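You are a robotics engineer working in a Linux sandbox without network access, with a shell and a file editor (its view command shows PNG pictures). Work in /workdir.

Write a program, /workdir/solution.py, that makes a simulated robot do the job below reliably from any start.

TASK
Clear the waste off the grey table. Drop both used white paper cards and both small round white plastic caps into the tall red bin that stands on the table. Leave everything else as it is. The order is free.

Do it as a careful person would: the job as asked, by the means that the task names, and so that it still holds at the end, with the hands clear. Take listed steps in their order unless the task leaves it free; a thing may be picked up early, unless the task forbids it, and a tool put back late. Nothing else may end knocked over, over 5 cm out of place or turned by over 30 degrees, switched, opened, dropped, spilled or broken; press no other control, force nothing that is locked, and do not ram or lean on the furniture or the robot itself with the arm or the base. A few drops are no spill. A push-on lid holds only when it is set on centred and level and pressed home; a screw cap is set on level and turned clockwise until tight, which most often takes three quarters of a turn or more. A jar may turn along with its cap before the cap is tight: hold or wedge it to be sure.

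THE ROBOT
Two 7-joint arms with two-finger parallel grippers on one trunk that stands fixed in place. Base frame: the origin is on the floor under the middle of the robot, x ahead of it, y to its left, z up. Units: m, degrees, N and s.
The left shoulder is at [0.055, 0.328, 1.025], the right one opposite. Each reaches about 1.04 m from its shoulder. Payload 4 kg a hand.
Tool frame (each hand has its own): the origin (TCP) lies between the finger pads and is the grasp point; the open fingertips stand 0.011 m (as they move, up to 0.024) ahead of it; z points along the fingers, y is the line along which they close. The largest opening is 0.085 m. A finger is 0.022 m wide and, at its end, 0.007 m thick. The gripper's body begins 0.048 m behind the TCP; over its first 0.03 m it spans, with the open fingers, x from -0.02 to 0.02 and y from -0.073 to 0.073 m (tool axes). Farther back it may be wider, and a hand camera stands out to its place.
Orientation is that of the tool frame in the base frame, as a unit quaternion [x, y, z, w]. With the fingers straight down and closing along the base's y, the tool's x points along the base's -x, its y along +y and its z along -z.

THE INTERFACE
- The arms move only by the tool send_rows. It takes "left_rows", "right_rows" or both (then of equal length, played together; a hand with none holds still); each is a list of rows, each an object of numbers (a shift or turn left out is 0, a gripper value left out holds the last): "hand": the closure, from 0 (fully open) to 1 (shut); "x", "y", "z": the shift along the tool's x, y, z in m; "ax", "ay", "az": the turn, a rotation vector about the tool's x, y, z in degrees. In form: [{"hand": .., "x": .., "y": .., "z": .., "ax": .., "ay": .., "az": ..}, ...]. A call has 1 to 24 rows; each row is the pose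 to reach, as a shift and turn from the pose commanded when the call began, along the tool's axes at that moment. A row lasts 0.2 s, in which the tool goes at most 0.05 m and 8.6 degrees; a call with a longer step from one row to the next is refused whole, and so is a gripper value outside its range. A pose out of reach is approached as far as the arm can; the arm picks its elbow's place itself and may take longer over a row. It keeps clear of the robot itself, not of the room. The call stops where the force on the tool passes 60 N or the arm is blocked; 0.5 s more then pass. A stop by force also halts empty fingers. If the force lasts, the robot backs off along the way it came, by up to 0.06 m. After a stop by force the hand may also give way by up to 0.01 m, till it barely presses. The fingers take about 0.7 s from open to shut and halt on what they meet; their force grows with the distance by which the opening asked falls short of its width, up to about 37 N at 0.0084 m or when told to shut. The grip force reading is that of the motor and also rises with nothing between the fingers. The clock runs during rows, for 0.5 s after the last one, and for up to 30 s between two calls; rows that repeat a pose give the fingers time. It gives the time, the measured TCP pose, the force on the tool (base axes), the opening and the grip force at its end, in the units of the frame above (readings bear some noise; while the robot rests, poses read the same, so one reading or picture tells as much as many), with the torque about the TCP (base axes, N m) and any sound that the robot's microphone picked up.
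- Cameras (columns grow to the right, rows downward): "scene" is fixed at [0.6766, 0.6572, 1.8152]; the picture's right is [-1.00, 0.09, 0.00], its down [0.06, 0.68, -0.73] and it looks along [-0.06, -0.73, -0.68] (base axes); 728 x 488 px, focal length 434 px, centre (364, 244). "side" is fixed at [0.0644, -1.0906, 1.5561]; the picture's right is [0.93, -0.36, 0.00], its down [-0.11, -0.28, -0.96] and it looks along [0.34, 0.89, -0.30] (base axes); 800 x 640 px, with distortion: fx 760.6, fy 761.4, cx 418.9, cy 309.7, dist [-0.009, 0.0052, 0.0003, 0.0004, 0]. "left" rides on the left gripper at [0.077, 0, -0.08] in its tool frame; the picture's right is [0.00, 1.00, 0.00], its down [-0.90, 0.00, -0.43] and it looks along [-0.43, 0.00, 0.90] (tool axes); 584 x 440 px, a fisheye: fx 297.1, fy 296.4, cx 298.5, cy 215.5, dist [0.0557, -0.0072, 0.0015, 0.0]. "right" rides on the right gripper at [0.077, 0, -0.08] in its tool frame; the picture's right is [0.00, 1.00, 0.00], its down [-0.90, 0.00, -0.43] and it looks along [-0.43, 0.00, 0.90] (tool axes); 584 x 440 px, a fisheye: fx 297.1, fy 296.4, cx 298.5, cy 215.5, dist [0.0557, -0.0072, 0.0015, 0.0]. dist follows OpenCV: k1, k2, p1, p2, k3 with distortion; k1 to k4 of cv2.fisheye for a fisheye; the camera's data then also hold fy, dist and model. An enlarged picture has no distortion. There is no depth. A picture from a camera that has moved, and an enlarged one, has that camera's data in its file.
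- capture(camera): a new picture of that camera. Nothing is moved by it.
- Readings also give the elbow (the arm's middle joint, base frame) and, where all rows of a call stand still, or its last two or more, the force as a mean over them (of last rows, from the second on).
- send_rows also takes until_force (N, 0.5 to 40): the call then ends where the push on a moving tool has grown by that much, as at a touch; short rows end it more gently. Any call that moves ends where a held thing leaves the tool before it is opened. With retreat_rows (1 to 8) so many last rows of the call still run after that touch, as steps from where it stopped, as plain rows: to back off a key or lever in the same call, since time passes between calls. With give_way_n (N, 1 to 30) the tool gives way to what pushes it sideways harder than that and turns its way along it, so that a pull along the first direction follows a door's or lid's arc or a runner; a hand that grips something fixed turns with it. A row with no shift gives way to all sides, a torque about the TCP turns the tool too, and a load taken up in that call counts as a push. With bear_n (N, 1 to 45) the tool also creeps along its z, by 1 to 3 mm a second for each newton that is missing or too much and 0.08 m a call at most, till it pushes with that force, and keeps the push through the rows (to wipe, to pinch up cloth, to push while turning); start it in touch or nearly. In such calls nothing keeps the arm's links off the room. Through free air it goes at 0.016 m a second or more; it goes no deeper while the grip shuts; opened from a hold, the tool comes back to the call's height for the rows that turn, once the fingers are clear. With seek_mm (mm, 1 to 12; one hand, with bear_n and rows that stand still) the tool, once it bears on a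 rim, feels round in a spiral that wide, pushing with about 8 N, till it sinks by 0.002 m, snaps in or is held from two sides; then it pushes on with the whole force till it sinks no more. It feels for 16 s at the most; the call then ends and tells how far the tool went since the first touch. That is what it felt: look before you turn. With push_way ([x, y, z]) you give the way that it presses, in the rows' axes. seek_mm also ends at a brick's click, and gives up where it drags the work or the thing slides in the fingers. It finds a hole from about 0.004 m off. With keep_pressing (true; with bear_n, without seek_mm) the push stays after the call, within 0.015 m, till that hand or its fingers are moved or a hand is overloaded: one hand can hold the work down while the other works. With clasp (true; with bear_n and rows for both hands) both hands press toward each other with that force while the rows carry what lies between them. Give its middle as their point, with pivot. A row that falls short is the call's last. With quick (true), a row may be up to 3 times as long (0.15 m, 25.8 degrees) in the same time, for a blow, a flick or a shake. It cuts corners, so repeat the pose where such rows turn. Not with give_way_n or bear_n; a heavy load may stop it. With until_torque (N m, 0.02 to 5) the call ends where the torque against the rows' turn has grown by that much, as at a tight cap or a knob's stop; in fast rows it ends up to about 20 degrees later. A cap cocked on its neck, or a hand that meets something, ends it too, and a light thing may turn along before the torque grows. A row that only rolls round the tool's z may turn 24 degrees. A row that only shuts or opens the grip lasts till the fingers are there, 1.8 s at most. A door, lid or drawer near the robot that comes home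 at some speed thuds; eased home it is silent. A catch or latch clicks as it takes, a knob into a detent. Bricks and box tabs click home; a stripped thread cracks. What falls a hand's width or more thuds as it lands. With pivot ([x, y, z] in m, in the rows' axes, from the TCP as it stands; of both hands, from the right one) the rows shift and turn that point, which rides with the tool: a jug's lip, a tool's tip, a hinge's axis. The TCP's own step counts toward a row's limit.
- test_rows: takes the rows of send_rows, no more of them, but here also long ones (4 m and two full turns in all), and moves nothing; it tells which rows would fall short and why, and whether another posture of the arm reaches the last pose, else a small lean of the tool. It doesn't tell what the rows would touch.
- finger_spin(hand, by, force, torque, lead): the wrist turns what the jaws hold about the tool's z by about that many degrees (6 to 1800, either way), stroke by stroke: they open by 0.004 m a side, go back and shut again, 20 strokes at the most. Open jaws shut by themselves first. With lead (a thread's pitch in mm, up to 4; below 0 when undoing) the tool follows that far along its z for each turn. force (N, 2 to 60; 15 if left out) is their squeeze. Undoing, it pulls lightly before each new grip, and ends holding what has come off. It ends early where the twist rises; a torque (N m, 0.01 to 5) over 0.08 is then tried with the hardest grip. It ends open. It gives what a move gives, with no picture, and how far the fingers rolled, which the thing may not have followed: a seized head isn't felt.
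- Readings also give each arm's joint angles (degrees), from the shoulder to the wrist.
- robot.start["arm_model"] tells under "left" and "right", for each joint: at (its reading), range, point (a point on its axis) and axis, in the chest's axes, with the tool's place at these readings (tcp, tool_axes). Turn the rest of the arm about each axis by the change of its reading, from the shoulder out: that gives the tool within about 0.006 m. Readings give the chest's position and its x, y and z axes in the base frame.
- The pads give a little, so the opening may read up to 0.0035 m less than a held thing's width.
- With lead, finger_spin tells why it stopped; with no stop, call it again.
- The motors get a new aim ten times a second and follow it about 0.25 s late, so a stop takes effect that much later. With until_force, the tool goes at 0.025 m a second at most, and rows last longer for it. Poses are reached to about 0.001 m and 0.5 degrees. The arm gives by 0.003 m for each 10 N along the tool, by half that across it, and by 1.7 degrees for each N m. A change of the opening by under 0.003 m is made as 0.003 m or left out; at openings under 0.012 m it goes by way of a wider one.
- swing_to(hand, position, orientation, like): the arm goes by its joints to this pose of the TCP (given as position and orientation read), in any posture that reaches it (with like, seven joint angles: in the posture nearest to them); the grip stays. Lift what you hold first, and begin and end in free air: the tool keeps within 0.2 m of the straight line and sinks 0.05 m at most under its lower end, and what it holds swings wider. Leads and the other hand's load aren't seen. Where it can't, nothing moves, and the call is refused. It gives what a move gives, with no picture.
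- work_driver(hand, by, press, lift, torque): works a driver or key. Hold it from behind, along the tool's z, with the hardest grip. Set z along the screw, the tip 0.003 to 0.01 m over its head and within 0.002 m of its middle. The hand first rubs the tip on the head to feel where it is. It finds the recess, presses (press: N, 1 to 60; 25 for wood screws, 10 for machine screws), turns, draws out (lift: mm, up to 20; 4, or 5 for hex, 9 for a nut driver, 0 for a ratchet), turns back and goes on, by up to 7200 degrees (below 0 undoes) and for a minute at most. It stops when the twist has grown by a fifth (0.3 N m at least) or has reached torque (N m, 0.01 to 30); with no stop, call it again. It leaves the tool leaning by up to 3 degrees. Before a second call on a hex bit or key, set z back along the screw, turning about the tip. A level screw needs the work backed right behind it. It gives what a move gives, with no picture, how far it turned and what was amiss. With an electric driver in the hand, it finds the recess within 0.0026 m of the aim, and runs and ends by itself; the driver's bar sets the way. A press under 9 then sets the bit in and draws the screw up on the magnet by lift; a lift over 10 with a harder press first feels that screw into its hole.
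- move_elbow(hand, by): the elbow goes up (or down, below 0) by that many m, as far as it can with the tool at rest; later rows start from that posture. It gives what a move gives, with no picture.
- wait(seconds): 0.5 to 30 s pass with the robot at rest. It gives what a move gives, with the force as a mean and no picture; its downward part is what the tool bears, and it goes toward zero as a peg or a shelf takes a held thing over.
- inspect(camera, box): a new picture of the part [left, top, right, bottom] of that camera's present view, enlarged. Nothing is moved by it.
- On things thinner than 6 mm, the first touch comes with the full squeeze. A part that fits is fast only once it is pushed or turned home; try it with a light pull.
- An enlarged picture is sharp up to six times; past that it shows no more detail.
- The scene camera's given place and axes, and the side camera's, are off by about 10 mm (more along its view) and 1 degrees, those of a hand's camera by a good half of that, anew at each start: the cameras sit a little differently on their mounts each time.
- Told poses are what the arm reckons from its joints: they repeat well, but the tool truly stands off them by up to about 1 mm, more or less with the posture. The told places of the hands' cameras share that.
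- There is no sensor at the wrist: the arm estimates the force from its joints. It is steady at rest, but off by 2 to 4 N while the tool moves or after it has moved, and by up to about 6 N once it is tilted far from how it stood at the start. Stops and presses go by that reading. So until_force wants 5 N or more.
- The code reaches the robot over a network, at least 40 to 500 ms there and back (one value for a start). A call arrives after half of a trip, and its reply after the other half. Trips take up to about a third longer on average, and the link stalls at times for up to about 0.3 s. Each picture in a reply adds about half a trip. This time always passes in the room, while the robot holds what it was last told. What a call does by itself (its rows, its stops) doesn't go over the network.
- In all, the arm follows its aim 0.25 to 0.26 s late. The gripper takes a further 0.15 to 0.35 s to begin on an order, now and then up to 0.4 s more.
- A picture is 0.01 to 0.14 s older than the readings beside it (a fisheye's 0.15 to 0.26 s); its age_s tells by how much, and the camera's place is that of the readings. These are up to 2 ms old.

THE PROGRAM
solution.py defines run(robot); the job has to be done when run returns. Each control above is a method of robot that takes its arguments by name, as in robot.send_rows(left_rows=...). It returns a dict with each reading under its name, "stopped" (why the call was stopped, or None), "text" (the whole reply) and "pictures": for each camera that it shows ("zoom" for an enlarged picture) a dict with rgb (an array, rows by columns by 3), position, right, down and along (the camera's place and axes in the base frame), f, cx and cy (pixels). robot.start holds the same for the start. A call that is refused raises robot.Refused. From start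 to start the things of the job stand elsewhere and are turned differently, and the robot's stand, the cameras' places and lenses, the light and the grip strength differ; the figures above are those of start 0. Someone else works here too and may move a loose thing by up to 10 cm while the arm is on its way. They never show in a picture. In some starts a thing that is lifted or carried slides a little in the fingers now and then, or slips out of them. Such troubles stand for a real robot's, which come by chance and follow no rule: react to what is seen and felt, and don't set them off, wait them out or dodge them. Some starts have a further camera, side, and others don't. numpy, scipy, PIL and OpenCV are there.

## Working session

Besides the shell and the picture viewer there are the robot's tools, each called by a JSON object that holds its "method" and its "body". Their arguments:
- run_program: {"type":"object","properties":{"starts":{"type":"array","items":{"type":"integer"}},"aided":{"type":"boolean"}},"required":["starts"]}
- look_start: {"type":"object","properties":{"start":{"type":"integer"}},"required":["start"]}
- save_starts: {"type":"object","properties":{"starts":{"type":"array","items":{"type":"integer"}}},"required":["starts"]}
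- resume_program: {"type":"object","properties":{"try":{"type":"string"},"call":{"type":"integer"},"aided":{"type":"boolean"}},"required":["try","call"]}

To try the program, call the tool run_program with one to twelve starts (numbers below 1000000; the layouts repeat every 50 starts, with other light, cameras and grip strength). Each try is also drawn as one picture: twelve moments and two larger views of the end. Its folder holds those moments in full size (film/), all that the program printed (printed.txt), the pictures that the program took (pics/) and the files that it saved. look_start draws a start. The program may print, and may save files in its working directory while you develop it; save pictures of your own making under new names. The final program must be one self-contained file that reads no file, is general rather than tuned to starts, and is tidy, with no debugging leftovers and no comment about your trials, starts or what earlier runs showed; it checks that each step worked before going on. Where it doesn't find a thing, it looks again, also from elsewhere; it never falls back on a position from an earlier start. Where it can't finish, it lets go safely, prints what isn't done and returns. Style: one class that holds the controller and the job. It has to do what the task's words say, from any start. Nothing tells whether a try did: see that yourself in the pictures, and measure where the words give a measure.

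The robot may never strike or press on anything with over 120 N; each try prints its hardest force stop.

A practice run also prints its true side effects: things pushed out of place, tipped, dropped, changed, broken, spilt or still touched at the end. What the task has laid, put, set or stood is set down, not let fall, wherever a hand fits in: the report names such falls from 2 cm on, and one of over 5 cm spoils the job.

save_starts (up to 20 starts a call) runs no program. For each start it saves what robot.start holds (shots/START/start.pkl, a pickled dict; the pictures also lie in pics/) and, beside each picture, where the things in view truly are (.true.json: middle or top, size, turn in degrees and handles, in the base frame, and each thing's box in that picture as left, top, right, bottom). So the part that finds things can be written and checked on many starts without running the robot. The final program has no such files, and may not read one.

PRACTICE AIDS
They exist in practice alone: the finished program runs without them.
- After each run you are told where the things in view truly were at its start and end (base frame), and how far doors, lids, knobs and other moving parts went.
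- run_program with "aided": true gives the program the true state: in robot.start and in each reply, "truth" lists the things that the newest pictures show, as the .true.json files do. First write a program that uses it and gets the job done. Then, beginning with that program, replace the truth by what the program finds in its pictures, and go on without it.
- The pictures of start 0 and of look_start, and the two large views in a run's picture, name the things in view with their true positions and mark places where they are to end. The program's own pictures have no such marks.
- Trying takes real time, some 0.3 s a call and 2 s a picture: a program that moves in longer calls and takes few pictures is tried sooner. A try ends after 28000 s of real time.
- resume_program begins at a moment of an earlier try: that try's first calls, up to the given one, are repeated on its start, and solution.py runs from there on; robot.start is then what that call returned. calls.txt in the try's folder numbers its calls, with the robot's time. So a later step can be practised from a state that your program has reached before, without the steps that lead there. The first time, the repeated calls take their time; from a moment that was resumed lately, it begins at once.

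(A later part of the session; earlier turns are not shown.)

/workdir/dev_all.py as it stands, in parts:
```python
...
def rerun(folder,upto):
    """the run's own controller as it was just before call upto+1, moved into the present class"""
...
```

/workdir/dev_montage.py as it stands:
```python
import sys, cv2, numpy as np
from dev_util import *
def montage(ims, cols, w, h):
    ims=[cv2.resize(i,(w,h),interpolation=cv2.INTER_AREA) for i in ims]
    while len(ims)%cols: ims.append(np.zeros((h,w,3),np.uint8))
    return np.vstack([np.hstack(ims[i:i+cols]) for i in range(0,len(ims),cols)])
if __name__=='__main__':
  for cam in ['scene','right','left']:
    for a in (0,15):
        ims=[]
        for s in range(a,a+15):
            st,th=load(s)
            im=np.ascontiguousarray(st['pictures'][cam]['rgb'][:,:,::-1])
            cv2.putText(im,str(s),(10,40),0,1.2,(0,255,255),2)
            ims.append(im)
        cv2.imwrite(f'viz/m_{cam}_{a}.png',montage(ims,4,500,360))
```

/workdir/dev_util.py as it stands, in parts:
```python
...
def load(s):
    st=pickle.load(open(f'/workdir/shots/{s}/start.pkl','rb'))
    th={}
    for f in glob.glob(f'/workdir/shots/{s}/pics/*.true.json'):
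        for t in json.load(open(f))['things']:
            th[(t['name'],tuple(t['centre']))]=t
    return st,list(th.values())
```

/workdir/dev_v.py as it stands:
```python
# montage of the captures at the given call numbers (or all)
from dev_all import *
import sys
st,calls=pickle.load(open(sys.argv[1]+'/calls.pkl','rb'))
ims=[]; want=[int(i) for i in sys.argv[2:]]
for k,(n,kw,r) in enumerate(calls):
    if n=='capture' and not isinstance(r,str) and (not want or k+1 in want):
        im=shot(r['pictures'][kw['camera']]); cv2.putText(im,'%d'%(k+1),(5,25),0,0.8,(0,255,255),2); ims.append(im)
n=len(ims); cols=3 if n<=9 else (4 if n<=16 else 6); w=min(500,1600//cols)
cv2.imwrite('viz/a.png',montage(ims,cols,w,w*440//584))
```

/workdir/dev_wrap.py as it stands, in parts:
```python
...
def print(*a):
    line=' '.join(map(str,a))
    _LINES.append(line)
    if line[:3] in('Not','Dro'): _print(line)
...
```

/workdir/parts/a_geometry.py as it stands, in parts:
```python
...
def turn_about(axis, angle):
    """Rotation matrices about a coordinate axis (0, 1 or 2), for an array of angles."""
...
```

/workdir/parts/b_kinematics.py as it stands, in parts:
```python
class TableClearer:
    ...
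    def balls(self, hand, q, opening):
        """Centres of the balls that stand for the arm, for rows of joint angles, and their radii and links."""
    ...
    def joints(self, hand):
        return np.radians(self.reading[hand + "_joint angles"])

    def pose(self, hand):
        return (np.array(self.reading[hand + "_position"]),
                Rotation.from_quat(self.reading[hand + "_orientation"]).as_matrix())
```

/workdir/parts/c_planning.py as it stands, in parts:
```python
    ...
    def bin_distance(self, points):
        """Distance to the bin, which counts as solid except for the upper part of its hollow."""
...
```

```bash
cd /workdir && sed -n 108,145p runs/026_start71/trace.txt | cut -c1-260; cat parts/d_motion.py; cat parts/c_planning.py
```

```text
  [129 swing_to] t=283 p=[0.467, -0.572, 1.427] F=[2.0, -0.1, -2.4] op=0.0023  
  [131 send_rows] t=289 p=[0.467, -0.572, 1.335] F=[0.9, -0.3, 0.0] op=0.0023  stopped in row 7 (right hand): the force on the tool changed by as much as was asked; the 
  [133 send_rows] t=293 p=[0.466, -0.572, 1.335] F=[1.5, 0.1, -2.8] op=0.0601 thud 
  [134 wait] t=294 p=[0.466, -0.572, 1.335] F=[1.5, 0.0, -2.8] op=0.0601  
  [135 send_rows] t=296 p=[0.466, -0.572, 1.335] F=[1.6, 0.1, -2.9] op=0.0000  
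  [136 send_rows] t=298 p=[0.466, -0.571, 1.395] F=[1.6, 0.3, -3.5] op=0.0000  
bin_load call=136 t=298 cpu=4.7  -> True 
  [138 send_rows] t=306 p=[0.466, -0.571, 1.394] F=[1.4, 0.3, -3.3] op=0.0000  
  [139 swing_to] t=308 p=[0.373, -0.674, 1.404] F=[0.5, 0.9, -3.3] op=0.0000  
  [140 swing_to] t=313 p=[0.205, -0.753, 1.079] F=[0.1, 0.2, -0.7] op=0.0000  
  [141 swing_to] t=317 p=[0.258, -0.569, 0.918] F=[-0.5, -0.7, 1.6] op=0.0000  
  [142 wait] t=318 p=[0.258, -0.569, 0.918] F=[-0.5, -0.6, 1.5] op=0.0000  
seen_again call=143 t=318 cpu=0.3 [[0.271, -0.574]] -> True 
  [144 send_rows] t=321 p=[0.258, -0.569, 0.918] F=[-0.5, -0.6, 1.4] op=0.0756  
  [145 send_rows] t=323 p=[0.258, -0.568, 0.866] F=[-0.9, 0.6, 0.7] op=0.0756  
  [146 send_rows] t=325 p=[0.258, -0.568, 0.859] F=[-0.2, -1.7, 0.2] op=0.0756  stopped in row 7 (right hand): the force on the tool changed by as much as was asked; the 
  [147 wait] t=327 p=[0.258, -0.568, 0.859] F=[-0.1, -1.7, 0.0] op=0.0756  
  [149 send_rows] t=331 p=[0.188, -0.541, 0.858] F=[3.7, -1.0, 9.2] op=0.0764  
  [150 send_rows] t=333 p=[0.187, -0.54, 0.896] F=[0.2, -1.1, -0.1] op=0.0756  stopped in row 3 (right hand): the held thing left the tool; the commanded pose is now the
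  [151 send_rows] t=334 p=[0.189, -0.541, 0.918] F=[-0.1, -0.5, 0.5] op=0.0756  
  [152 send_rows] t=336 p=[0.188, -0.541, 0.918] F=[0.1, -0.5, 0.5] op=0.0000  
  [153 wait] t=338 p=[0.189, -0.541, 0.918] F=[0.0, -0.5, 0.5] op=0.0000  
seen_again call=154 t=338 cpu=0.3 [[0.208, -0.547]] -> True 
drag_card call=154 t=338 cpu=6.2 [[0.208, -0.547]] -> True 
  [155 send_rows] t=340 p=[0.188, -0.541, 0.918] F=[-0.1, -0.4, 0.5] op=0.0349  
  [156 swing_to] t=344 p=[0.085, -0.529, 1.01] F=[-0.4, 0.0, -0.9] op=0.0349  
  [157 swing_to] t=348 p=[0.068, -0.484, 1.002] F=[0.1, 0.3, -0.6] op=0.0349  
  [158 swing_to] t=351 p=[0.083, -0.47, 0.938] F=[0.3, -3.3, 0.1] op=0.0349  
  [159 swing_to] t=354 p=[0.095, -0.519, 0.902] F=[1.5, -2.6, -2.9] op=0.0349  
  [160 send_rows] t=356 p=[0.096, -0.518, 0.841] F=[2.5, -2.6, -2.8] op=0.0349  
  [161 send_rows] t=360 p=[0.144, -0.529, 0.841] F=[2.8, -4.2, -2.6] op=0.0349  
  [162 send_rows] t=362 p=[0.144, -0.529, 0.842] F=[1.9, -3.2, -2.7] op=0.0023  
  [163 send_rows] t=364 p=[0.145, -0.529, 0.911] F=[2.8, -3.4, -3.9] op=0.0023  
take_card call=163 t=364 cpu=6.3 [[0.208, -0.547]] -> True 
  [164 swing_to] t=369 p=[0.12, -0.574, 0.971] F=[3.3, -2.6, -4.6] op=0.0023  
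  [166 swing_to] t=372 p=[0.107, -0.636, 1.094] F=[3.5, -5.8, -3.9] op=0.0023  
  [168 swing_to] t=375 p=[0.141, -0.694, 1.242] F=[3.0, -3.3, -4.3] op=0.0023  
  [170 swing_to] t=378 p=[0.246, -0.697, 1.396] F=[3.0, -0.7, -3.1] op=0.0023  

    # ------------------------------------------------------------------ planning

    def rank(self, hand, positions, frames, opening, need, cost, swivels=12):
        """Ways to follow the candidate tool paths (candidate, pose), best first, as (cost, candidate, first joints)."""
        chain = self.arms[hand]["points"]
        wrist = positions - frames[..., 2] * np.ptp(chain[5:, 2])
        near = np.flatnonzero(np.linalg.norm(wrist - chain[1], axis=-1).max(1) < np.ptp(chain[1:6, 2]))
        gaps = np.concatenate([self.hand_room(hand, positions[part], frames[part], opening, need[2])
                               for part in np.array_split(near, len(near) // 2000 + 1)])
        near, gaps = near[gaps >= need[2]], gaps[gaps >= need[2]]
        near, ways = near[np.argsort(cost[near] + 60 * np.maximum(0.035 - gaps, 0))], []
        for first in range(0, min(len(near), 2000), 500):
            if len(ways) < 30:
                batch = near[first:first + 500]
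                ways += [(extra + cost[batch[i]], batch[i], q) for extra, i, q in
                         self.follow(hand, *filled_in(positions[batch], frames[batch], 0.05), opening, need, swivels)]
        return sorted(ways, key=lambda way: way[0])

    def hand_room(self, hand, positions, frames, opening, need):
        """The least gap between the hand and other things along tool paths, each followed till it falls short."""
        balls, gaps = np.array(HAND_BALLS + finger_balls(opening) + self.loads[hand]), np.ones(len(positions))
        positions, frames = filled_in(positions, frames, 0.015)
        for step in np.argsort(positions[..., 2].sum(0)):
            live = np.flatnonzero(gaps >= need)
            centres = positions[live, step, None] + balls[:, :3] @ frames[live, step].transpose(0, 2, 1)
            gaps[live] = np.minimum(gaps[live], (self.thing_distance(centres) - balls[:, 3]).min(1))
        return gaps

    def follow(self, hand, positions, frames, opening, need, swivels):
        """The postures in which the arm can follow tool paths with the needed gaps: (cost, path, first joints)."""
        q, index = self.postures(hand, positions[:, -1], frames[:, -1], swivels)
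        least, room = np.full((len(q), 4), 1.0), np.full(len(q), np.pi)
        for step in range(positions.shape[1] - 1, -1, -1):
            if not len(q):
                return []
            moved, there = self.converge(hand, q, positions[index, step], frames[index, step], 3)
            there &= np.abs(moved - q).max(1) < 0.6
            least = np.minimum(least, self.clearances(hand, moved, opening))
            room = np.minimum(room, np.minimum(self.limit_room(hand, moved), moved[:, 3] - 0.25))
            keep = there & (least >= need).all(1) & (room > 0.07)
            q, index, least, room = moved[keep], index[keep], least[keep], room[keep]
        cost = (60 * np.maximum(0.035 - least[:, 2], 0) + 20 * np.maximum(0.05 - least[:, 3], 0)
                + 30 * np.maximum(0.025 - least[:, 0], 0) + 3 * np.maximum(0.3 - room, 0)
                + 0.12 * joint_distance(q, self.joints(hand)))
        return list(zip(cost, index, q))

    def passable(self, hand, q, ends, care):
        """Which postures keep that share of the travelling gaps; near a move's ends, the gaps found there will do."""
        gaps = self.clearances(hand, np.vstack([ends, q]), self.reading[hand + "_opening"])
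        away = joint_distance(q[:, None], ends)
        need = (gaps[:len(ends)] - 0.003 + 0.04 * np.maximum(away - 0.1, 0)[..., None]).min(1)
        return (gaps[len(ends):] >= np.minimum(care * TRAVEL_GAPS, need)).all(1)

    def sift(self, hand, paths, ends, care):
        """The indices of the joint paths (path, waypoint) that pass a coarse check of their gaps."""
        kept = np.arange(len(paths))
        for share in (0.5, 0.25, 0.75, 0.1, 0.9):
            for leg in range(paths.shape[1] - 1):
                q = (1 - share) * paths[kept, leg] + share * paths[kept, leg + 1]
                kept = kept[self.passable(hand, q, ends, care)]
        return kept

    def first_clear(self, hand, paths, ends, care):
        """The index of the first of the joint paths that keeps its gaps all along, or None."""
        for batch in np.array_split(np.arange(len(paths)), len(paths) // 100 + 1):
            for i in batch[self.sift(hand, paths[batch], ends, care)][:12]:
                q = np.vstack([np.linspace(a, b, int(joint_distance(a, b) / 0.025) + 2)
                               for a, b in zip(paths[i], paths[i, 1:])])
                if self.passable(hand, q[::5], ends, care).all() and self.passable(hand, q, ends, care).all():
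                    return i
        return None

    def route(self, hand, goal):
        """Joint waypoints from the present posture to the goal that keep clear of everything, or None."""
        ends, limits = np.array([self.joints(hand), goal]), self.arms[hand]["range"]
        if self.first_clear(hand, ends[None], ends, 1.0) is not None:
            return [goal]
        for count, spread, care in ((500, 0.5, 1.0), (1500, 1.0, 1.0), (1500, 1.0, 0.6)):
            share = np.clip(self.random.uniform(-0.25, 1.25, (count, 1)), 0, 1)
            q = ends[0] + share * (ends[1] - ends[0])
            q += self.random.normal(size=q.shape) * self.random.uniform(0.1, spread, share.shape)
            q = np.clip(q, limits[:, 0] + 0.1, limits[:, 1] - 0.1)
            q = q[self.passable(hand, q, ends, care)]
            i, j = product(*(self.sift(hand, np.stack(np.broadcast_arrays(end, q), 1), ends, care) for end in ends))
            length = joint_distance(ends[0], q)[i] + joint_distance(q[i], q[j]) + joint_distance(q, ends[1])[j]
            order = np.argsort(length + 0.15 * (i != j))
            order = np.append(order[:300], self.random.permutation(order[300:20000])[:700])
            paths = np.stack(np.broadcast_arrays(ends[0], q[i[order]], q[j[order]], goal), 1)
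            best = self.first_clear(hand, paths, ends, care)
            if best is not None:
                return list(paths[best, 1 + (i == j)[order[best]]:])
        return None

    # ------------------------------------------------------------------ moving

    def call(self, control, **arguments):
        reply = getattr(self.robot, control)(**arguments)
        self.reading.update(reply)
        return reply

    def swing(self, hand, goal):
        """Moves along the straight joint-space line, in pieces short enough for the robot to take as they are."""
        start = self.joints(hand)
        tcp = self.chain(hand, np.linspace(start, goal, 21))[1][:, 7]
        bows = segment_distance(tcp, tcp[0], tcp[-1]).max() > 0.08
        if bows or tcp[:, 2].min() < min(tcp[0, 2], tcp[-1, 2]) - 0.025 or np.abs(goal - start).max() > 1.6:
            return self.swing(hand, (start + goal) / 2) and self.swing(hand, goal)
        axes, origins = self.chain(hand, goal)
        try:
            reply = self.call("swing_to", hand=hand, position=origins[0, 7].tolist(), like=np.degrees(goal).tolist(),
                              orientation=Rotation.from_matrix(axes[0, 7]).as_quat().tolist())
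        except self.robot.Refused:
            return False
        return not reply["stopped"] and np.abs(self.joints(hand) - goal).max() < 0.2

    def travel(self, hand, goal):
        path = self.route(hand, goal)
        return path is not None and all(self.swing(hand, q) for q in path)

    def approach(self, hand, ways):
        """Travels to the start of the best of the ranked ways that it can reach; gives its candidate, or None."""
        return next((candidate for _, candidate, q in ways[:2] + ways[2:100:16] if self.travel(hand, q)), None)

    def glide(self, hand, position, frame=None, speed=0.1, pause=0, **options):
        """Moves the tool in a straight line; gives the reason of a stop, or None."""
        here, axes = self.pose(hand)
        shift = (np.asarray(position) - here) @ axes
        turn = np.zeros(3) if frame is None else Rotation.from_matrix(axes.T @ frame).as_rotvec(degrees=True)
        count = int(min(max(np.linalg.norm(shift) / (0.2 * speed), np.linalg.norm(turn) / 6), 22 - pause)) + 1
        shares = [0.0] * pause + list(np.arange(1, count + 1) / count) + [1.0]
        rows = [dict(zip(("x", "y", "z", "ax", "ay", "az"), map(float, s * np.append(shift, turn)))) for s in shares]
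        return self.call("send_rows", **{hand + "_rows": rows}, **options)["stopped"]

    def set_opening(self, hand, opening):
        rows = [{"hand": float(np.clip(1 - opening / 0.085, 0, 1))}] * 2
        return self.call("send_rows", **{hand + "_rows": rows})[hand + "_opening"]

    # ------------------------------------------------------------------ clearance

    def on_table(self, points):
        """Points in the table's frame: inward from its front edge, leftward along it, up from its top."""
        return (points - self.table["origin"]) @ self.table["axes"]

    def from_table(self, points):
        return np.asarray(points, float) @ self.table["axes"].T + self.table["origin"]

    def bin_distance(self, points):
        """Distance to the bin, which counts as solid except for the upper part of its hollow."""
        p = (points - self.bin["foot"]) @ turn_about(2, self.bin["yaw"])
        z = p[..., 2]
        half = BIN_HALF_FOOT + (BIN_HALF_TOP - BIN_HALF_FOOT) * np.clip(z / BIN_HEIGHT, 0, 1)
        a, b = np.abs(p[..., 0]) - half + BIN_CORNER, np.abs(p[..., 1]) - half + BIN_CORNER
        side = np.hypot(np.maximum(a, 0), np.maximum(b, 0)) + np.minimum(np.maximum(a, b), 0) - BIN_CORNER
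        wall = np.hypot(np.maximum(np.maximum(side, -side - 0.015), 0), np.maximum(z - BIN_HEIGHT, 0))
        return np.where(side < 0, np.minimum(wall, np.maximum(z - 0.6 * BIN_HEIGHT, 0)), wall)

    def table_distance(self, points):
        p = self.on_table(points)
        right, left = self.table["ends"]
        slab = box_distance(p, (0, right, -0.03), (TABLE_DEPTH, left, 0))
        legs = np.maximum(np.hypot(p[..., 0] - 0.05, np.minimum(p[..., 1] - right, left - p[..., 1]) - 0.05) - 0.04,
                          p[..., 2] + 0.03)
        return np.minimum(slab, legs)

    def thing_distance(self, points):
        """Distance to the bin, to what else stands on the table, and to the room behind and beside it."""
        p = self.on_table(points)
        right, left = self.table["ends"]
        gap = np.minimum(TABLE_DEPTH - p[..., 0], self.bin_distance(points) - (0.0 if self.surveyed else 0.03))
        gap = np.minimum(gap, np.hypot(np.maximum(p[..., 1] - right, 0), np.maximum(-p[..., 0] - 0.05, 0)))
        gap = np.minimum(gap, left + 0.3 - p[..., 1])
        if not self.surveyed:
            gap = np.minimum(gap, box_distance(p, (0.03, right, 0), (TABLE_DEPTH, left, BOTTLE_HEIGHT)))
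        for centre, heights, radii in self.tall_things:
            side = np.hypot(points[..., 0] - centre[0], points[..., 1] - centre[1]) - np.interp(p[..., 2], heights, radii)
            gap = np.minimum(gap, np.hypot(np.maximum(side, 0), np.maximum(p[..., 2] - heights[-1], 0)))
        if self.low_things is not None:
            low = p[..., 2] < 0.24
            gap[low] = np.minimum(gap[low], self.low_things.query(points[low], distance_upper_bound=0.1)[0] - 0.005)
        return gap

    def robot_clearance(self, hand, centres, radii, links):
        """Least gap between the arm and the robot's stand, its other arm and its own upper part."""
        far, outer = links >= 2, links >= 4
        c, r = centres[:, far], radii[far]
        gap = np.minimum(box_distance(c, (-0.11, -0.48, 0.0), (0.165, 0.48, 0.74)), c[..., 0] + 0.3)
        gap = np.minimum(gap, segment_distance(c, (-0.035, 0, 0.74), (-0.035, 0, 1.6)) - 0.03)
        gap = np.minimum(gap, box_distance(c, (-0.08, -0.1, 1.52), (0.09, 0.1, 1.68)))
        for arm in self.arms.values():
            gap = np.minimum(gap, segment_distance(c, [*arm["points"][0, :2], 0.74], arm["points"][0]) - 0.05)
        gap = (gap - r).min(1)

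        def pairs(a, ra, b, rb):
            squares = (a ** 2).sum(-1)[..., None] + (b ** 2).sum(-1)[:, None] - 2 * a @ b.transpose(0, 2, 1)
            return (np.sqrt(np.maximum(squares, 0)) - ra[:, None] - rb).min((1, 2))

        other = "left" if hand == "right" else "right"
        others, other_radii, _ = self.balls(other, self.joints(other), self.reading[other + "_opening"])
        big, other_big = radii > 0.017, other_radii > 0.017
        near = pairs(centres[:, far & big], radii[far & big], others[:, other_big], other_radii[other_big])
        own = pairs(centres[:, outer & big], radii[outer & big], centres[:, links <= 2], radii[links <= 2])
        return np.minimum(gap, np.minimum(near - 0.025, own))

    def clearances(self, hand, q, opening):
        """For rows of joint angles, the least gaps: hand to table, fingers to table, to things, to the robot."""
        q, out = np.atleast_2d(q), []
        for part in np.array_split(q, len(q) // 1000 + 1):
            centres, radii, links = self.balls(hand, part, opening)
            far, fingers = links >= 2, radii < 0.015
            table = self.table_distance(centres) - radii
            out.append(np.stack([table[:, far & ~fingers].min(1), table[:, fingers].min(1),
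                                 (self.thing_distance(centres[:, far]) - radii[far]).min(1),
                                 self.robot_clearance(hand, centres, radii, links)], 1))
        return np.concatenate(out)
```

```bash
cd /workdir && cat parts/l_job.py parts/i_caps.py; ls runs/026_start71 runs/026_start71/film; cat runs/026_start71/printed.txt | head -30
```

```text
    # ------------------------------------------------------------------ the job

    def use(self, hand):
        """Goes on with this hand, the other one drawn back."""
        if hand != self.hand:
            self.rest(self.hand)
        self.hand = hand

    def next_piece(self):
        """The hand and the piece to go on with, or None: caps before cards, near before far, the right hand first."""
        options = [(hand, thing) for thing in self.waste() for hand in self.arms
                   if thing.get("tries", 0) < MOST_TRIES and hand not in thing.get("barred", ())]
        return min(options, default=None, key=lambda option: (
            option[0] != "right", option[1].get("tries", 0), option[1]["kind"] != "cap", self.on_table(option[1]["at"])[0]))

    def bin_piece(self, hand, thing):
        """Has one go at a piece; gives the place round which to look for it if that fails."""
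        place = thing["at"]
        self.use(hand)
        self.bin_moved()
        taken = (self.take_cap if thing["kind"] == "cap" else self.take_card)(hand, thing)
        if taken is None:
            thing["barred"] = (*thing.get("barred", ()), hand)
        elif not taken:
            thing.update(tries=thing.get("tries", 0) + 1, belief=min(thing["belief"], 0.4))
        elif self.bin_load(hand):
            self.binned[thing["kind"]] += 1
            self.loads[hand] = []
            for other in self.things:
                other["barred"] = ()
        elif not self.holding(hand):
            place, self.loads[hand] = self.load_place(hand, self.joints(hand))[0], []
        elif self.put_back(hand):
            self.loads[hand] = []
            self.things.append(dict(thing, barred=(*thing.get("barred", ()), hand)))
        return place

    def look_over(self):
        """Looks over the whole table once more, and with the other hand too if a piece stays missing."""
        for hand in sorted(self.arms, key=lambda hand: hand != self.hand):
            self.use(hand)
            self.search(hand, self.bin["foot"] - 0.15 * self.table["axes"][:, 0], 3, 10)
            if not self.missing():
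                return

    def clear_table(self):
        """Bins piece after piece, looks for any that goes missing, and ends with a look over the table."""
        place, worth_seeking = self.bin["foot"], True
        for _ in range(MOST_ROUNDS):
            if self.missing() and worth_seeking:
                self.search(self.hand, place, 1, 8)
                worth_seeking = not self.missing()
            if not self.next_piece():
                self.look_over()
                worth_seeking = True
            if not self.next_piece():
                return
            place = self.bin_piece(*self.next_piece())
            if self.loads[self.hand]:
                return

    def do_job(self):
        if not self.first_look():
            print("Not done: the red bin was not found, so nothing was touched.")
            return
        self.rest("left")
        self.survey("right")
        self.feel_table("right")
        self.clear_table()
        if self.loads[self.hand]:
            print("Not done: a piece is still in the hand; no safe way was found to the bin or back to the table.")
            return
        self.rest(self.hand)
        for kind, count in self.binned.items():
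            left = sum(thing["kind"] == kind for thing in self.waste())
            if left:
                print(f"Not done: {left} {kind}(s) still on the table could not be taken.")
            if count + left < PIECES:
                print(f"Not done: {PIECES - count - left} {kind}(s) could not be found on the table.")
        print(f"Dropped into the bin: {self.binned['card']} cards and {self.binned['cap']} caps.")

    # ------------------------------------------------------------------ taking a cap

    def seen_again(self, hand, thing, reach):
        """Looks, and corrects a piece's place; False if it isn't seen within reach of where it was."""
        place = thing["at"]
        view = self.look(hand)
        near = [s for s in view["seen"] if s["kind"] == thing["kind"] and np.linalg.norm(s["at"] - place) < reach]
        if near:
            thing.update(min(near, key=lambda s: np.linalg.norm(s["at"] - place)))
            self.things = [t for t in self.things if t is not thing and np.linalg.norm(t["at"] - thing["at"]) > 0.025]
            self.things.append(thing)
        return bool(near)

    def forget(self, thing):
        self.things = [t for t in self.things if t is not thing]

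    def rank_for_cap(self, hand, cap, path, frames, opening, gap, cost):
        """Ranks paths that lead down to a cap; those count most that begin with a view of it from above."""
        steep = unit(path[:, 0] + frames[:, 0] @ self.camera_on_tool(hand)["position"] - cap["at"])[:, 2]
        cost = cost + 4 * np.maximum(0.75 - steep, 0) + self.random.uniform(0, 0.4 * cap.get("tries", 0), len(cost))
        return self.rank(hand, path, frames, opening, [0.008, 0, gap, 0.015], cost), path, frames

    def grip_ways(self, hand, cap, opening, gap, count=3000):
        """Ranked ways to put the fingers round a cap, with their paths and axes."""
        way, lean, slant, rise = self.random.uniform((0, -0.55, -0.16, 0), (2 * np.pi, 1, 0.16, 1), (count, 4)).T
        frames = turn_about(2, way) @ turn_about(0, slant) @ turn_about(1, -lean) @ tool_frame(-UP, (1, 0, 0))
        x, y, z = np.moveaxis(frames, -1, 0)
        height = 0.004 + 0.011 * np.abs(x[:, 2:]) + (opening / 2 + 0.007) * np.abs(y[:, 2:])
        there = cap["at"] + height * UP + 0.009 * z * [1, 1, 0] - finger_reach(2 * CAP_RIM) * z
        back = unit(rise[:, None] * UP - z)
        cost = (0.8 * np.abs(lean) + 3 * np.abs(slant) + 15 * np.maximum(0.6 + z[:, 2], 0)
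                + 0.8 * np.linalg.norm(cap["axis"][:2]) * (1 - np.abs(y @ cap["axis"])))
        path = np.stack([there + 0.085 * back, there + 0.04 * back, there], 1)
        return self.rank_for_cap(hand, cap, path, np.repeat(frames[:, None], 3, 1), opening, gap, cost)

    def shift_ways(self, hand, cap, shift, count=30000):
        """Ranked ways to draw a cap along by a shift, the shut fingers pressing on the back of its top."""
        way, roll, aside, turn = (self.random.uniform(-1, 1, (count, 4)) * (np.pi, np.pi, 0.8, 0.3)).T
        lean, rise = self.random.uniform((0, 0.7), (1.15, 4), (count, 2)).T
        first = turn_about(2, way) @ turn_about(1, lean) @ turn_about(2, roll) @ tool_frame(-UP, (1, 0, 0))
        frames = np.stack([first] * 3 + [turn_about(2, turn) @ first] * 2, 1)
        x, y, z = np.moveaxis(frames, -1, 0)
        spot = cap["at"] + (self.cap_top(cap) - 0.002) * UP
        spot = spot - abs(cap["axis"][2]) * CAP_RIM * turn_about(2, aside) @ unit(shift)
        edge = finger_reach(0.0) * z - 0.011 * x * np.tanh(8 * x[..., 2:]) - 0.007 * y * np.tanh(8 * y[..., 2:])
        back = np.array([[0.08], [0.04], [0], [0], [0.06]]) * unit(rise[:, None, None] * UP - z)
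        path = spot[:, None] - edge + back + np.array([[0], [0], [0], [1], [1]]) * shift
        cost = 0.8 * lean + 0.4 * np.abs(aside) + 0.5 * np.abs(turn) + 3 * np.abs(first[:, 2, 0] * first[:, 2, 1])
        return self.rank_for_cap(hand, cap, path, frames, 0.0, SHIFT_GAP, cost)

    def cap_plans(self, hand, cap):
        """Plans for a cap, the best first: grips across it, then shifts out of a tight spot to an open one."""
        for opening, gap in CAP_GRIPS:
            yield opening, gap, *self.grip_ways(hand, cap, opening, gap)
        way, length = product(np.radians(np.arange(0, 360, 20)), (0.05, 0.09, 0.14))
        shifts = heading(way) * length[:, None]
        places = cap["at"] + np.linspace(0, 1, 8)[:, None, None] * shifts
        room = np.minimum(self.thing_distance(places + 0.01 * UP), self.on_table(places)[..., 0] - 0.02)
        worth = np.minimum(room[-1], 0.08) - 0.2 * np.linalg.norm(places[-1] - self.arms[hand]["points"][1], axis=1)
        free = np.flatnonzero((room > np.minimum(room[0] - 0.002, CAP_RADIUS + 0.008)).all(0))
        for shift in shifts[free[np.argsort(0.2 * length[free] - worth[free])][:20]]:
            if self.grip_ways(hand, dict(cap, at=cap["at"] + shift), *CAP_GRIPS[0])[0]:
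                yield 0.0, SHIFT_GAP, *self.shift_ways(hand, cap, shift)

    def cap_there(self, hand, cap, reach):
        """Looks at a cap again; True if it is seen within reach of its place, or the fingers hide much of it."""
        rim = cap["at"] + CAP_HEIGHT * UP + CAP_RADIUS * heading(np.arange(12) * np.pi / 6)
        return self.seen_again(hand, cap, reach) or self.look_at(self.views[-1], "white", rim)[1].mean() < 0.8

    def reach_cap(self, hand, cap, gap, path, frame):
        """Brings the fingers down a path to a cap, looking on the way; gives the path as corrected, or None."""
        planned = cap["at"]
        if not self.cap_there(hand, cap, 0.02) or np.linalg.norm(cap["at"] - planned) > gap:
            return None
        if not self.glide(hand, path[1] + cap["at"] - planned, frame) and self.cap_there(hand, cap, 0.008):
            corrected = path + cap["at"] - planned
            self.glide(hand, corrected[2], frame, speed=0.025, until_force=8)
            if np.linalg.norm(self.pose(hand)[0] - corrected[2]) < 0.005:
                return corrected
        self.glide(hand, path[0], frame)
        return None

    def grip_cap(self, hand, cap, opening, path):
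        """Shuts the fingers on a cap and lifts it; False if they come up empty."""
        if self.set_opening(hand, 0.0) > 0.012:
            self.lift(hand, cap, [(0, 0, 0.016, 0.028)], path[0], opening, path[:1])
            return True
        self.set_opening(hand, opening)
        self.glide(hand, path[0])
        return False

    def shift_cap(self, hand, cap, path, frames):
        """Draws a cap along for as long as the fingers stay on its top; False unless it is then seen under them."""
        places, frames = filled_in(path[None, 2:4], frames[None, 2:4], 0.04)
        for place, frame in zip(places[0], frames[0]):
            here, axes = self.pose(hand)
            if here[2] > place[2] - 0.009:
                self.glide(hand, np.append(place[:2], here[2]), frame, speed=0.04, pause=3, bear_n=7,
                           push_way=(-UP @ axes).tolist())
        cap["at"] = cap["at"] + (self.pose(hand)[0] - path[2]) * [1, 1, 0]
        self.glide(hand, self.pose(hand)[0] + path[4] - path[3])
        return self.seen_again(hand, cap, 0.035)

    def take_cap(self, hand, cap):
        """Picks a cap up, if need be from a better spot; False if that failed, None if this hand has no way to it."""
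        for _ in range(3):
            self.avoid(but=cap)
            plan = next((plan for plan in self.cap_plans(hand, cap) if plan[2]), None)
            self.avoid()
            if plan is None:
                return None
            opening, gap, ways, paths, frames = plan
            self.set_opening(hand, opening)
            chosen = self.approach(hand, ways)
            path = None if chosen is None else self.reach_cap(hand, cap, gap, paths[chosen], frames[chosen, 0])
            if path is None:
                return False
            if opening:
                return self.grip_cap(hand, cap, opening, path)
            if not self.shift_cap(hand, cap, path, frames[chosen]):
                break
        return False

    def lift(self, hand, thing, balls, position, opening, retreat):
        """Lifts a gripped piece, for which these balls stand from now on, and notes how to put it back."""
        grasp, frame = self.pose(hand)
        self.forget(thing)
        self.loads[hand] = balls
        if self.glide(hand, position, frame):
            self.glide(hand, position, frame)
        self.way_back = self.joints(hand), grasp, frame, opening, retreat
runs/026_start71:
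calls.pkl
calls.txt
film
film.png
pics
printed.txt
solution.py
trace.txt

runs/026_start71/film:
00_0s.png
01_45s.png
02_73s.png
03_112s.png
04_145s.png
05_190s.png
06_250s.png
07_279s.png
08_317s.png
09_372s.png
10_384s.png
11_454s.png
search call=194 t=436 cpu=6.3  -> None []
Dropped into the bin: 2 cards and 2 caps.
```

```bash
cd /workdir && grep -n "stopped" runs/026_start71/trace.txt | cut -c1-200; sed -n 88,109p runs/026_start71/trace.txt | cut -c1-200; ls runs/026_start71/pics | tail -40; cat > dev_j.py <<'E'
from dev_all import *
T=rerun('runs/026_start71',131)
print(T.bin, np.degrees(T.bin['yaw']))
p,f=T.pose('right'); print(p,f)
L=np.array(T.loads['right']); print(L)
c=p+L[:,:3]@f.T
print((c-T.bin['foot'])@turn_about(2,T.bin['yaw']))
print(T.bin_distance(c)-L[:,3])
C,R,K=T.balls('right',T.joints('right'),0.002)
d=T.bin_distance(C[0])-R
print(np.sort(d)[:8],K[np.argsort(d)[:8]],R[np.argsort(d)[:8]])
st,calls=pickle.load(open('runs/026_start71/calls.pkl','rb'))
print(calls[130][1]); print(calls[130][2]['text'])
E
python dev_j.py
```

```text
28:  [37 send_rows] t=101 p=[0.096, -0.953, 0.864] F=[-0.8, -0.5, -0.5] op=0.0000  stopped in row 12 (right hand): the force on the tool changed by as much as was asked; the
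86:  [104 send_rows] t=232 p=[0.498, -0.338, 0.857] F=[0.3, -0.9, 0.4] op=0.0752  stopped in row 7 (right hand): the force on the tool changed by as much as was asked; the 
89:  [108 send_rows] t=239 p=[0.465, -0.305, 0.892] F=[0.1, 1.2, -1.6] op=0.0752  stopped in row 3 (right hand): the held thing left the tool; the commanded pose is now the
109:  [131 send_rows] t=289 p=[0.467, -0.572, 1.335] F=[0.9, -0.3, 0.0] op=0.0023  stopped in row 7 (right hand): the force on the tool changed by as much as was asked; the 
123:  [146 send_rows] t=325 p=[0.258, -0.568, 0.859] F=[-0.2, -1.7, 0.2] op=0.0756  stopped in row 7 (right hand): the force on the tool changed by as much as was asked; the 
126:  [150 send_rows] t=333 p=[0.187, -0.54, 0.896] F=[0.2, -1.1, -0.1] op=0.0756  stopped in row 3 (right hand): the held thing left the tool; the commanded pose is now the
  [107 send_rows] t=237 p=[0.467, -0.306, 0.856] F=[3.3, -2.1, 8.5] op=0.0769  
  [108 send_rows] t=239 p=[0.465, -0.305, 0.892] F=[0.1, 1.2, -1.6] op=0.0752  stopped in row 3 (right hand): the held thing left the tool; the commanded pose is now the
  [109 send_rows] t=240 p=[0.466, -0.306, 0.916] F=[-0.3, 0.2, -1.6] op=0.0752  
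  [110 send_rows] t=242 p=[0.466, -0.306, 0.916] F=[-0.3, 0.1, -1.6] op=0.0000  
  [111 wait] t=244 p=[0.466, -0.306, 0.916] F=[-0.3, 0.1, -1.6] op=0.0000  
seen_again call=112 t=244 cpu=0.3 [[0.464, -0.297]] -> True 
drag_card call=112 t=244 cpu=4.0 [[0.464, -0.297]] -> True 
  [113 send_rows] t=246 p=[0.466, -0.306, 0.916] F=[-0.3, 0.1, -1.6] op=0.0349  
  [114 swing_to] t=250 p=[0.308, -0.124, 0.915] F=[1.3, 0.5, -0.9] op=0.0349  
  [115 swing_to] t=252 p=[0.332, -0.208, 0.874] F=[2.4, 0.8, -2.5] op=0.0349  
  [116 swing_to] t=255 p=[0.385, -0.21, 0.901] F=[1.1, 0.2, -6.1] op=0.0349  
  [117 send_rows] t=257 p=[0.385, -0.21, 0.841] F=[2.1, -0.9, -3.9] op=0.0349  
  [118 send_rows] t=260 p=[0.418, -0.248, 0.841] F=[1.4, 0.3, -5.2] op=0.0349  
  [119 send_rows] t=262 p=[0.418, -0.248, 0.841] F=[1.3, 0.3, -5.1] op=0.0023  
  [120 send_rows] t=264 p=[0.418, -0.247, 0.912] F=[2.3, -1.3, -6.3] op=0.0023  
take_card call=120 t=264 cpu=4.4 [[0.464, -0.297]] -> True 
  [121 swing_to] t=269 p=[0.481, -0.239, 0.999] F=[2.2, -0.2, -5.4] op=0.0023  
  [123 swing_to] t=272 p=[0.548, -0.232, 1.156] F=[2.7, -0.9, -5.2] op=0.0023  
  [125 swing_to] t=275 p=[0.567, -0.257, 1.311] F=[3.0, 0.4, -5.0] op=0.0023  
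  [127 swing_to] t=278 p=[0.54, -0.351, 1.42] F=[1.4, -0.6, -2.6] op=0.0023  
  [129 swing_to] t=283 p=[0.467, -0.572, 1.427] F=[2.0, -0.1, -2.4] op=0.0023  
  [131 send_rows] t=289 p=[0.467, -0.572, 1.335] F=[0.9, -0.3, 0.0] op=0.0023  stopped in row 7 (right hand): the force on the tool changed by as much as was asked; the 
134_right.json
134_right.png
146_scene.json
146_scene.png
148_scene.json
148_scene.png
150_scene.json
150_scene.png
152_scene.json
152_scene.png
154_scene.json
154_scene.png
156_scene.json
156_scene.png
161_scene.json
161_scene.png
168_right.json
168_right.png
173_right.json
173_right.png
180_right.json
180_right.png
192_scene.json
192_scene.png
194_scene.json
194_scene.png
196_scene.json
196_scene.png
198_scene.json
198_scene.png
200_scene.json
200_scene.png
202_scene.json
202_scene.png
211_right.json
211_right.png
218_right.json
218_right.png
222_right.json
222_right.png
{'foot': array([ 0.5078, -0.5974,  0.8389]), 'yaw': np.float64(0.11303229457104419)} 6.4762734276003195
[ 0.4666 -0.5715  1.3351] [[ 0.5489 -0.5068  0.6648]
 [-0.3243 -0.8621 -0.3894]
 [ 0.7704 -0.0018 -0.6375]]
[[-0.0042  0.001   0.1134  0.029 ]
 [ 0.0303  0.001   0.0975  0.029 ]
 [-0.0217  0.001   0.0752  0.029 ]
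 [ 0.0128  0.001   0.0593  0.029 ]
 [-0.0393  0.001   0.0371  0.029 ]
 [-0.0048  0.001   0.0212  0.029 ]]
[[ 0.0291 -0.0212  0.4207]
 [ 0.0369 -0.0271  0.4574]
 [-0.0033  0.0031  0.4315]
 [ 0.0044 -0.0028  0.4682]
 [-0.0358  0.0275  0.4423]
 [-0.028   0.0216  0.479 ]]
[0.0769 0.076  0.1032 0.1102 0.0727 0.0932]
[0.0727 0.076  0.0769 0.0919 0.0932 0.0989 0.0991 0.1031] [7 7 7 7 7 7 7 7] [0.029 0.029 0.029 0.021 0.029 0.02  0.018 0.02 ]
{'right_rows': [{'x': -0.013302200479862645, 'y': -8.817353653747222e-05, 'z': 0.011108345165400635, 'ax': -0.01001439894258911, 'ay': 0.013967209622979093, 'az': 0.05114106726954965}, {'x': -0.02660440095972529, 'y': -0.00017634707307494444, 'z': 0.02221669033080127, 'ax': -0.02002879788517822, 'ay': 0.027934419245958186, 'az': 0.1022821345390993}, {'x': -0.039906601439587935, 'y': -0.00026452060961241667, 'z': 0.0333250354962019, 'ax': -0.030043196827767328, 'ay': 0.04190162886893728, 'az': 0.15342320180864896}, {'x': -0.05320880191945058, 'y': -0.00035269414614988887, 'z': 0.04443338066160254, 'ax': -0.04005759577035644, 'ay': 0.05586883849191637, 'az': 0.2045642690781986}, {'x': -0.06651100239931323, 'y': -0.00044086768268736113, 'z': 0.055541725827003174, 'ax': -0.05007199471294555, 'ay': 0.06983604811489547, 'az': 0.2557053363477483}, {'x': -0.07981320287917587, 'y': -0.0005290412192248333, 'z': 0.0666500709924038, 'ax': -0.060086393655534656, 'ay': 0.08380325773787456, 'az': 0.3068464036172979}, {'x': -0.09311540335903852, 'y': -0.0006172147557623055, 'z': 0.07775841615780445, 'ax': -0.07010079259812377, 'ay': 0.09777046736085365, 'az': 0.35798747088684757}, {'x': -0.09311540335903852, 'y': -0.0006172147557623055, 'z': 0.07775841615780445, 'ax': -0.07010079259812377, 'ay': 0.09777046736085365, 'az': 0.35798747088684757}], 'until_force':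 12}
time: 289.4
left_position: [0.1502, 0.5501, 1.1499]
left_orientation: [0.0, 1.0, -0.001, -0.001]
left_contact_force: [-0.6, 0.4, 0.1]
left_torque: [-0.02, -0.1, 0.11]
left_opening: 0.0853
left_grip_force: 0.0
left_joint angles: [-134.7, -16.3, -45.2, 95.4, -11.5, 96.2, -90.6]
left_elbow: [0.1412, 0.2381, 1.4269]
right_position: [0.4666, -0.5715, 1.3351]
right_orientation: [0.873, -0.238, 0.411, 0.111]
right_contact_force: [0.9, -0.3, 0.0]
right_torque: [0.28, 0.2, 0.06]
right_opening: 0.0023
right_grip_force: 29.7
right_joint angles: [36.6, -17.2, 43.4, 83.1, 30.5, 61.9, -22.4]
right_elbow: [-0.032, -0.407, 1.4279]
right joints allow a turn about the tool's z of: [170.0, -220.0]
chest position: [-0.0001, -0.0002, 1.0249]
chest axes: [[1.0, 0.0, 0.0], [0.0, 1.0, 0.0], [0.0, 0.0, 1.0]]
stopped in row 7 (right hand): the force on the tool changed by as much as was asked; the commanded pose now lies on the row's line, as far along as the tool got
```

```bash
cd /workdir && cat > dev_j.py <<'E'
from dev_all import *
st,th=load(21)
for t in th: print(t['name'],t['centre'],t['size'],t['yaw'])
E
python dev_j.py; python dev_v.py runs/026_start71 122 128 130 132; sed -n 1,30p runs/026_start71/trace.txt | cut -c1-160
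```

```text
blanking cap [0.276, -0.883, 0.85] [0.044, 0.043, 0.02] -57.0
scrap bin [0.6, -0.655, 1.05] [0.3, 0.3, 0.42] -136.0
blanking cap [0.236, -0.716, 0.85] [0.044, 0.043, 0.02] 28.0
route card [0.494, -0.326, 0.841] [0.127, 0.076, 0.002] 104.0
route card [0.27, -0.574, 0.841] [0.127, 0.076, 0.002] 9.0
bottle cap [0.332, -0.827, 1.023] [0.034, 0.034, 0.016] -135.0
measuring jug [0.12, -0.799, 0.912] [0.173, 0.12, 0.145] -25.0
gear oil bottle [0.332, -0.827, 0.934] [0.068, 0.068, 0.188] -135.0
  [1 swing_to] t=7 p=[0.15, 0.55, 1.15] F=[0.5, -0.8, -0.9] op=0.0853  
rest call=1 t=7 cpu=0.0  -> True 
  [2 send_rows] t=10 p=[0.174, -0.658, 1.129] F=[0.4, -0.4, 0.0] op=0.0000  
  [3 swing_to] t=16 p=[0.211, -0.648, 1.133] F=[-0.2, 0.8, -0.6] op=0.0000  
  [4 swing_to] t=20 p=[0.204, -0.655, 1.157] F=[0.9, 1.1, 0.4] op=0.0000  
  [5 swing_to] t=24 p=[0.2, -0.658, 1.182] F=[0.1, 0.9, 0.8] op=0.0000  
  [6 wait] t=25 p=[0.2, -0.658, 1.182] F=[0.0, 0.9, 0.9] op=0.0000  
  [9 swing_to] t=32 p=[0.41, -0.318, 1.374] F=[0.5, 0.2, 0.3] op=0.0000  
  [10 swing_to] t=37 p=[0.647, -0.294, 1.207] F=[0.0, 2.4, -0.1] op=0.0000  
  [11 wait] t=38 p=[0.646, -0.294, 1.207] F=[-0.1, 2.5, 0.0] op=0.0000  
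  [14 swing_to] t=45 p=[0.495, -0.331, 1.217] F=[1.2, 1.2, -0.6] op=0.0000  
  [15 wait] t=47 p=[0.496, -0.331, 1.217] F=[1.2, 1.2, -0.6] op=0.0000  
  [18 swing_to] t=53 p=[0.303, -0.546, 1.368] F=[0.4, 0.3, -0.8] op=0.0000  
  [19 swing_to] t=56 p=[0.236, -0.771, 1.19] F=[-1.0, 1.1, -1.2] op=0.0000  
  [20 wait] t=58 p=[0.238, -0.77, 1.19] F=[-1.0, 1.2, -2.0] op=0.0000  
  [23 swing_to] t=63 p=[0.26, -0.595, 1.26] F=[2.7, 1.6, -0.9] op=0.0000  
  [24 swing_to] t=67 p=[0.359, -0.509, 1.204] F=[-0.3, 1.8, -0.2] op=0.0000  
  [25 swing_to] t=72 p=[0.412, -0.391, 1.148] F=[0.8, 0.1, -0.4] op=0.0000  
  [26 wait] t=73 p=[0.412, -0.391, 1.148] F=[0.8, 0.1, -0.3] op=0.0000  
  [29 swing_to] t=80 p=[0.288, -0.576, 1.314] F=[-0.2, 2.0, -2.0] op=0.0000  
  [30 swing_to] t=82 p=[0.384, -0.772, 1.352] F=[0.6, 0.7, -3.2] op=0.0000  
  [31 swing_to] t=85 p=[0.313, -0.886, 1.158] F=[0.7, 1.4, -0.7] op=0.0000  
  [32 wait] t=86 p=[0.314, -0.886, 1.158] F=[0.8, 1.5, -0.8] op=0.0000  
survey call=34 t=86 cpu=12.4  -> None z=0.8384 yaw=-45.05 u0=0.5031 bin=[ 0.547 -0.591] 0.3 tall=[[0.332, -0.829], [0.109, -0.792]] mount=[ 0.0016  0.0004 -0.00
     things=[('card', [0.271, -0.575], 2.0), ('cap', [0.278, -0.884], 2.0), ('cap', [0.237, -0.716], 2.0), ('card', [0.496, -0.327], 2.0)]
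  [35 swing_to] t=96 p=[0.096, -0.954, 0.943] F=[0.8, 0.1, 0.9] op=0.0000  
  [36 send_rows] t=98 p=[0.096, -0.953, 0.879] F=[0.5, -0.2, -0.6] op=0.0000  
  [37 send_rows] t=101 p=[0.096, -0.953, 0.864] F=[-0.8, -0.5, -0.5] op=0.0000  stopped in row 12 (right hand): the force on the tool changed by as much as was 
  [38 send_rows] t=103 p=[0.097, -0.954, 0.943] F=[-0.5, -0.7, -0.1] op=0.0000  
feel_table call=38 t=103 cpu=1.7  -> None z=0.8389 yaw=-45.05 u0=0.5030 bin=[ 0.508 -0.597] 6.5 tall=[[0.334, -0.827], [0.109, -0.793]] mount=[ 0.0016  0.0005 -
```

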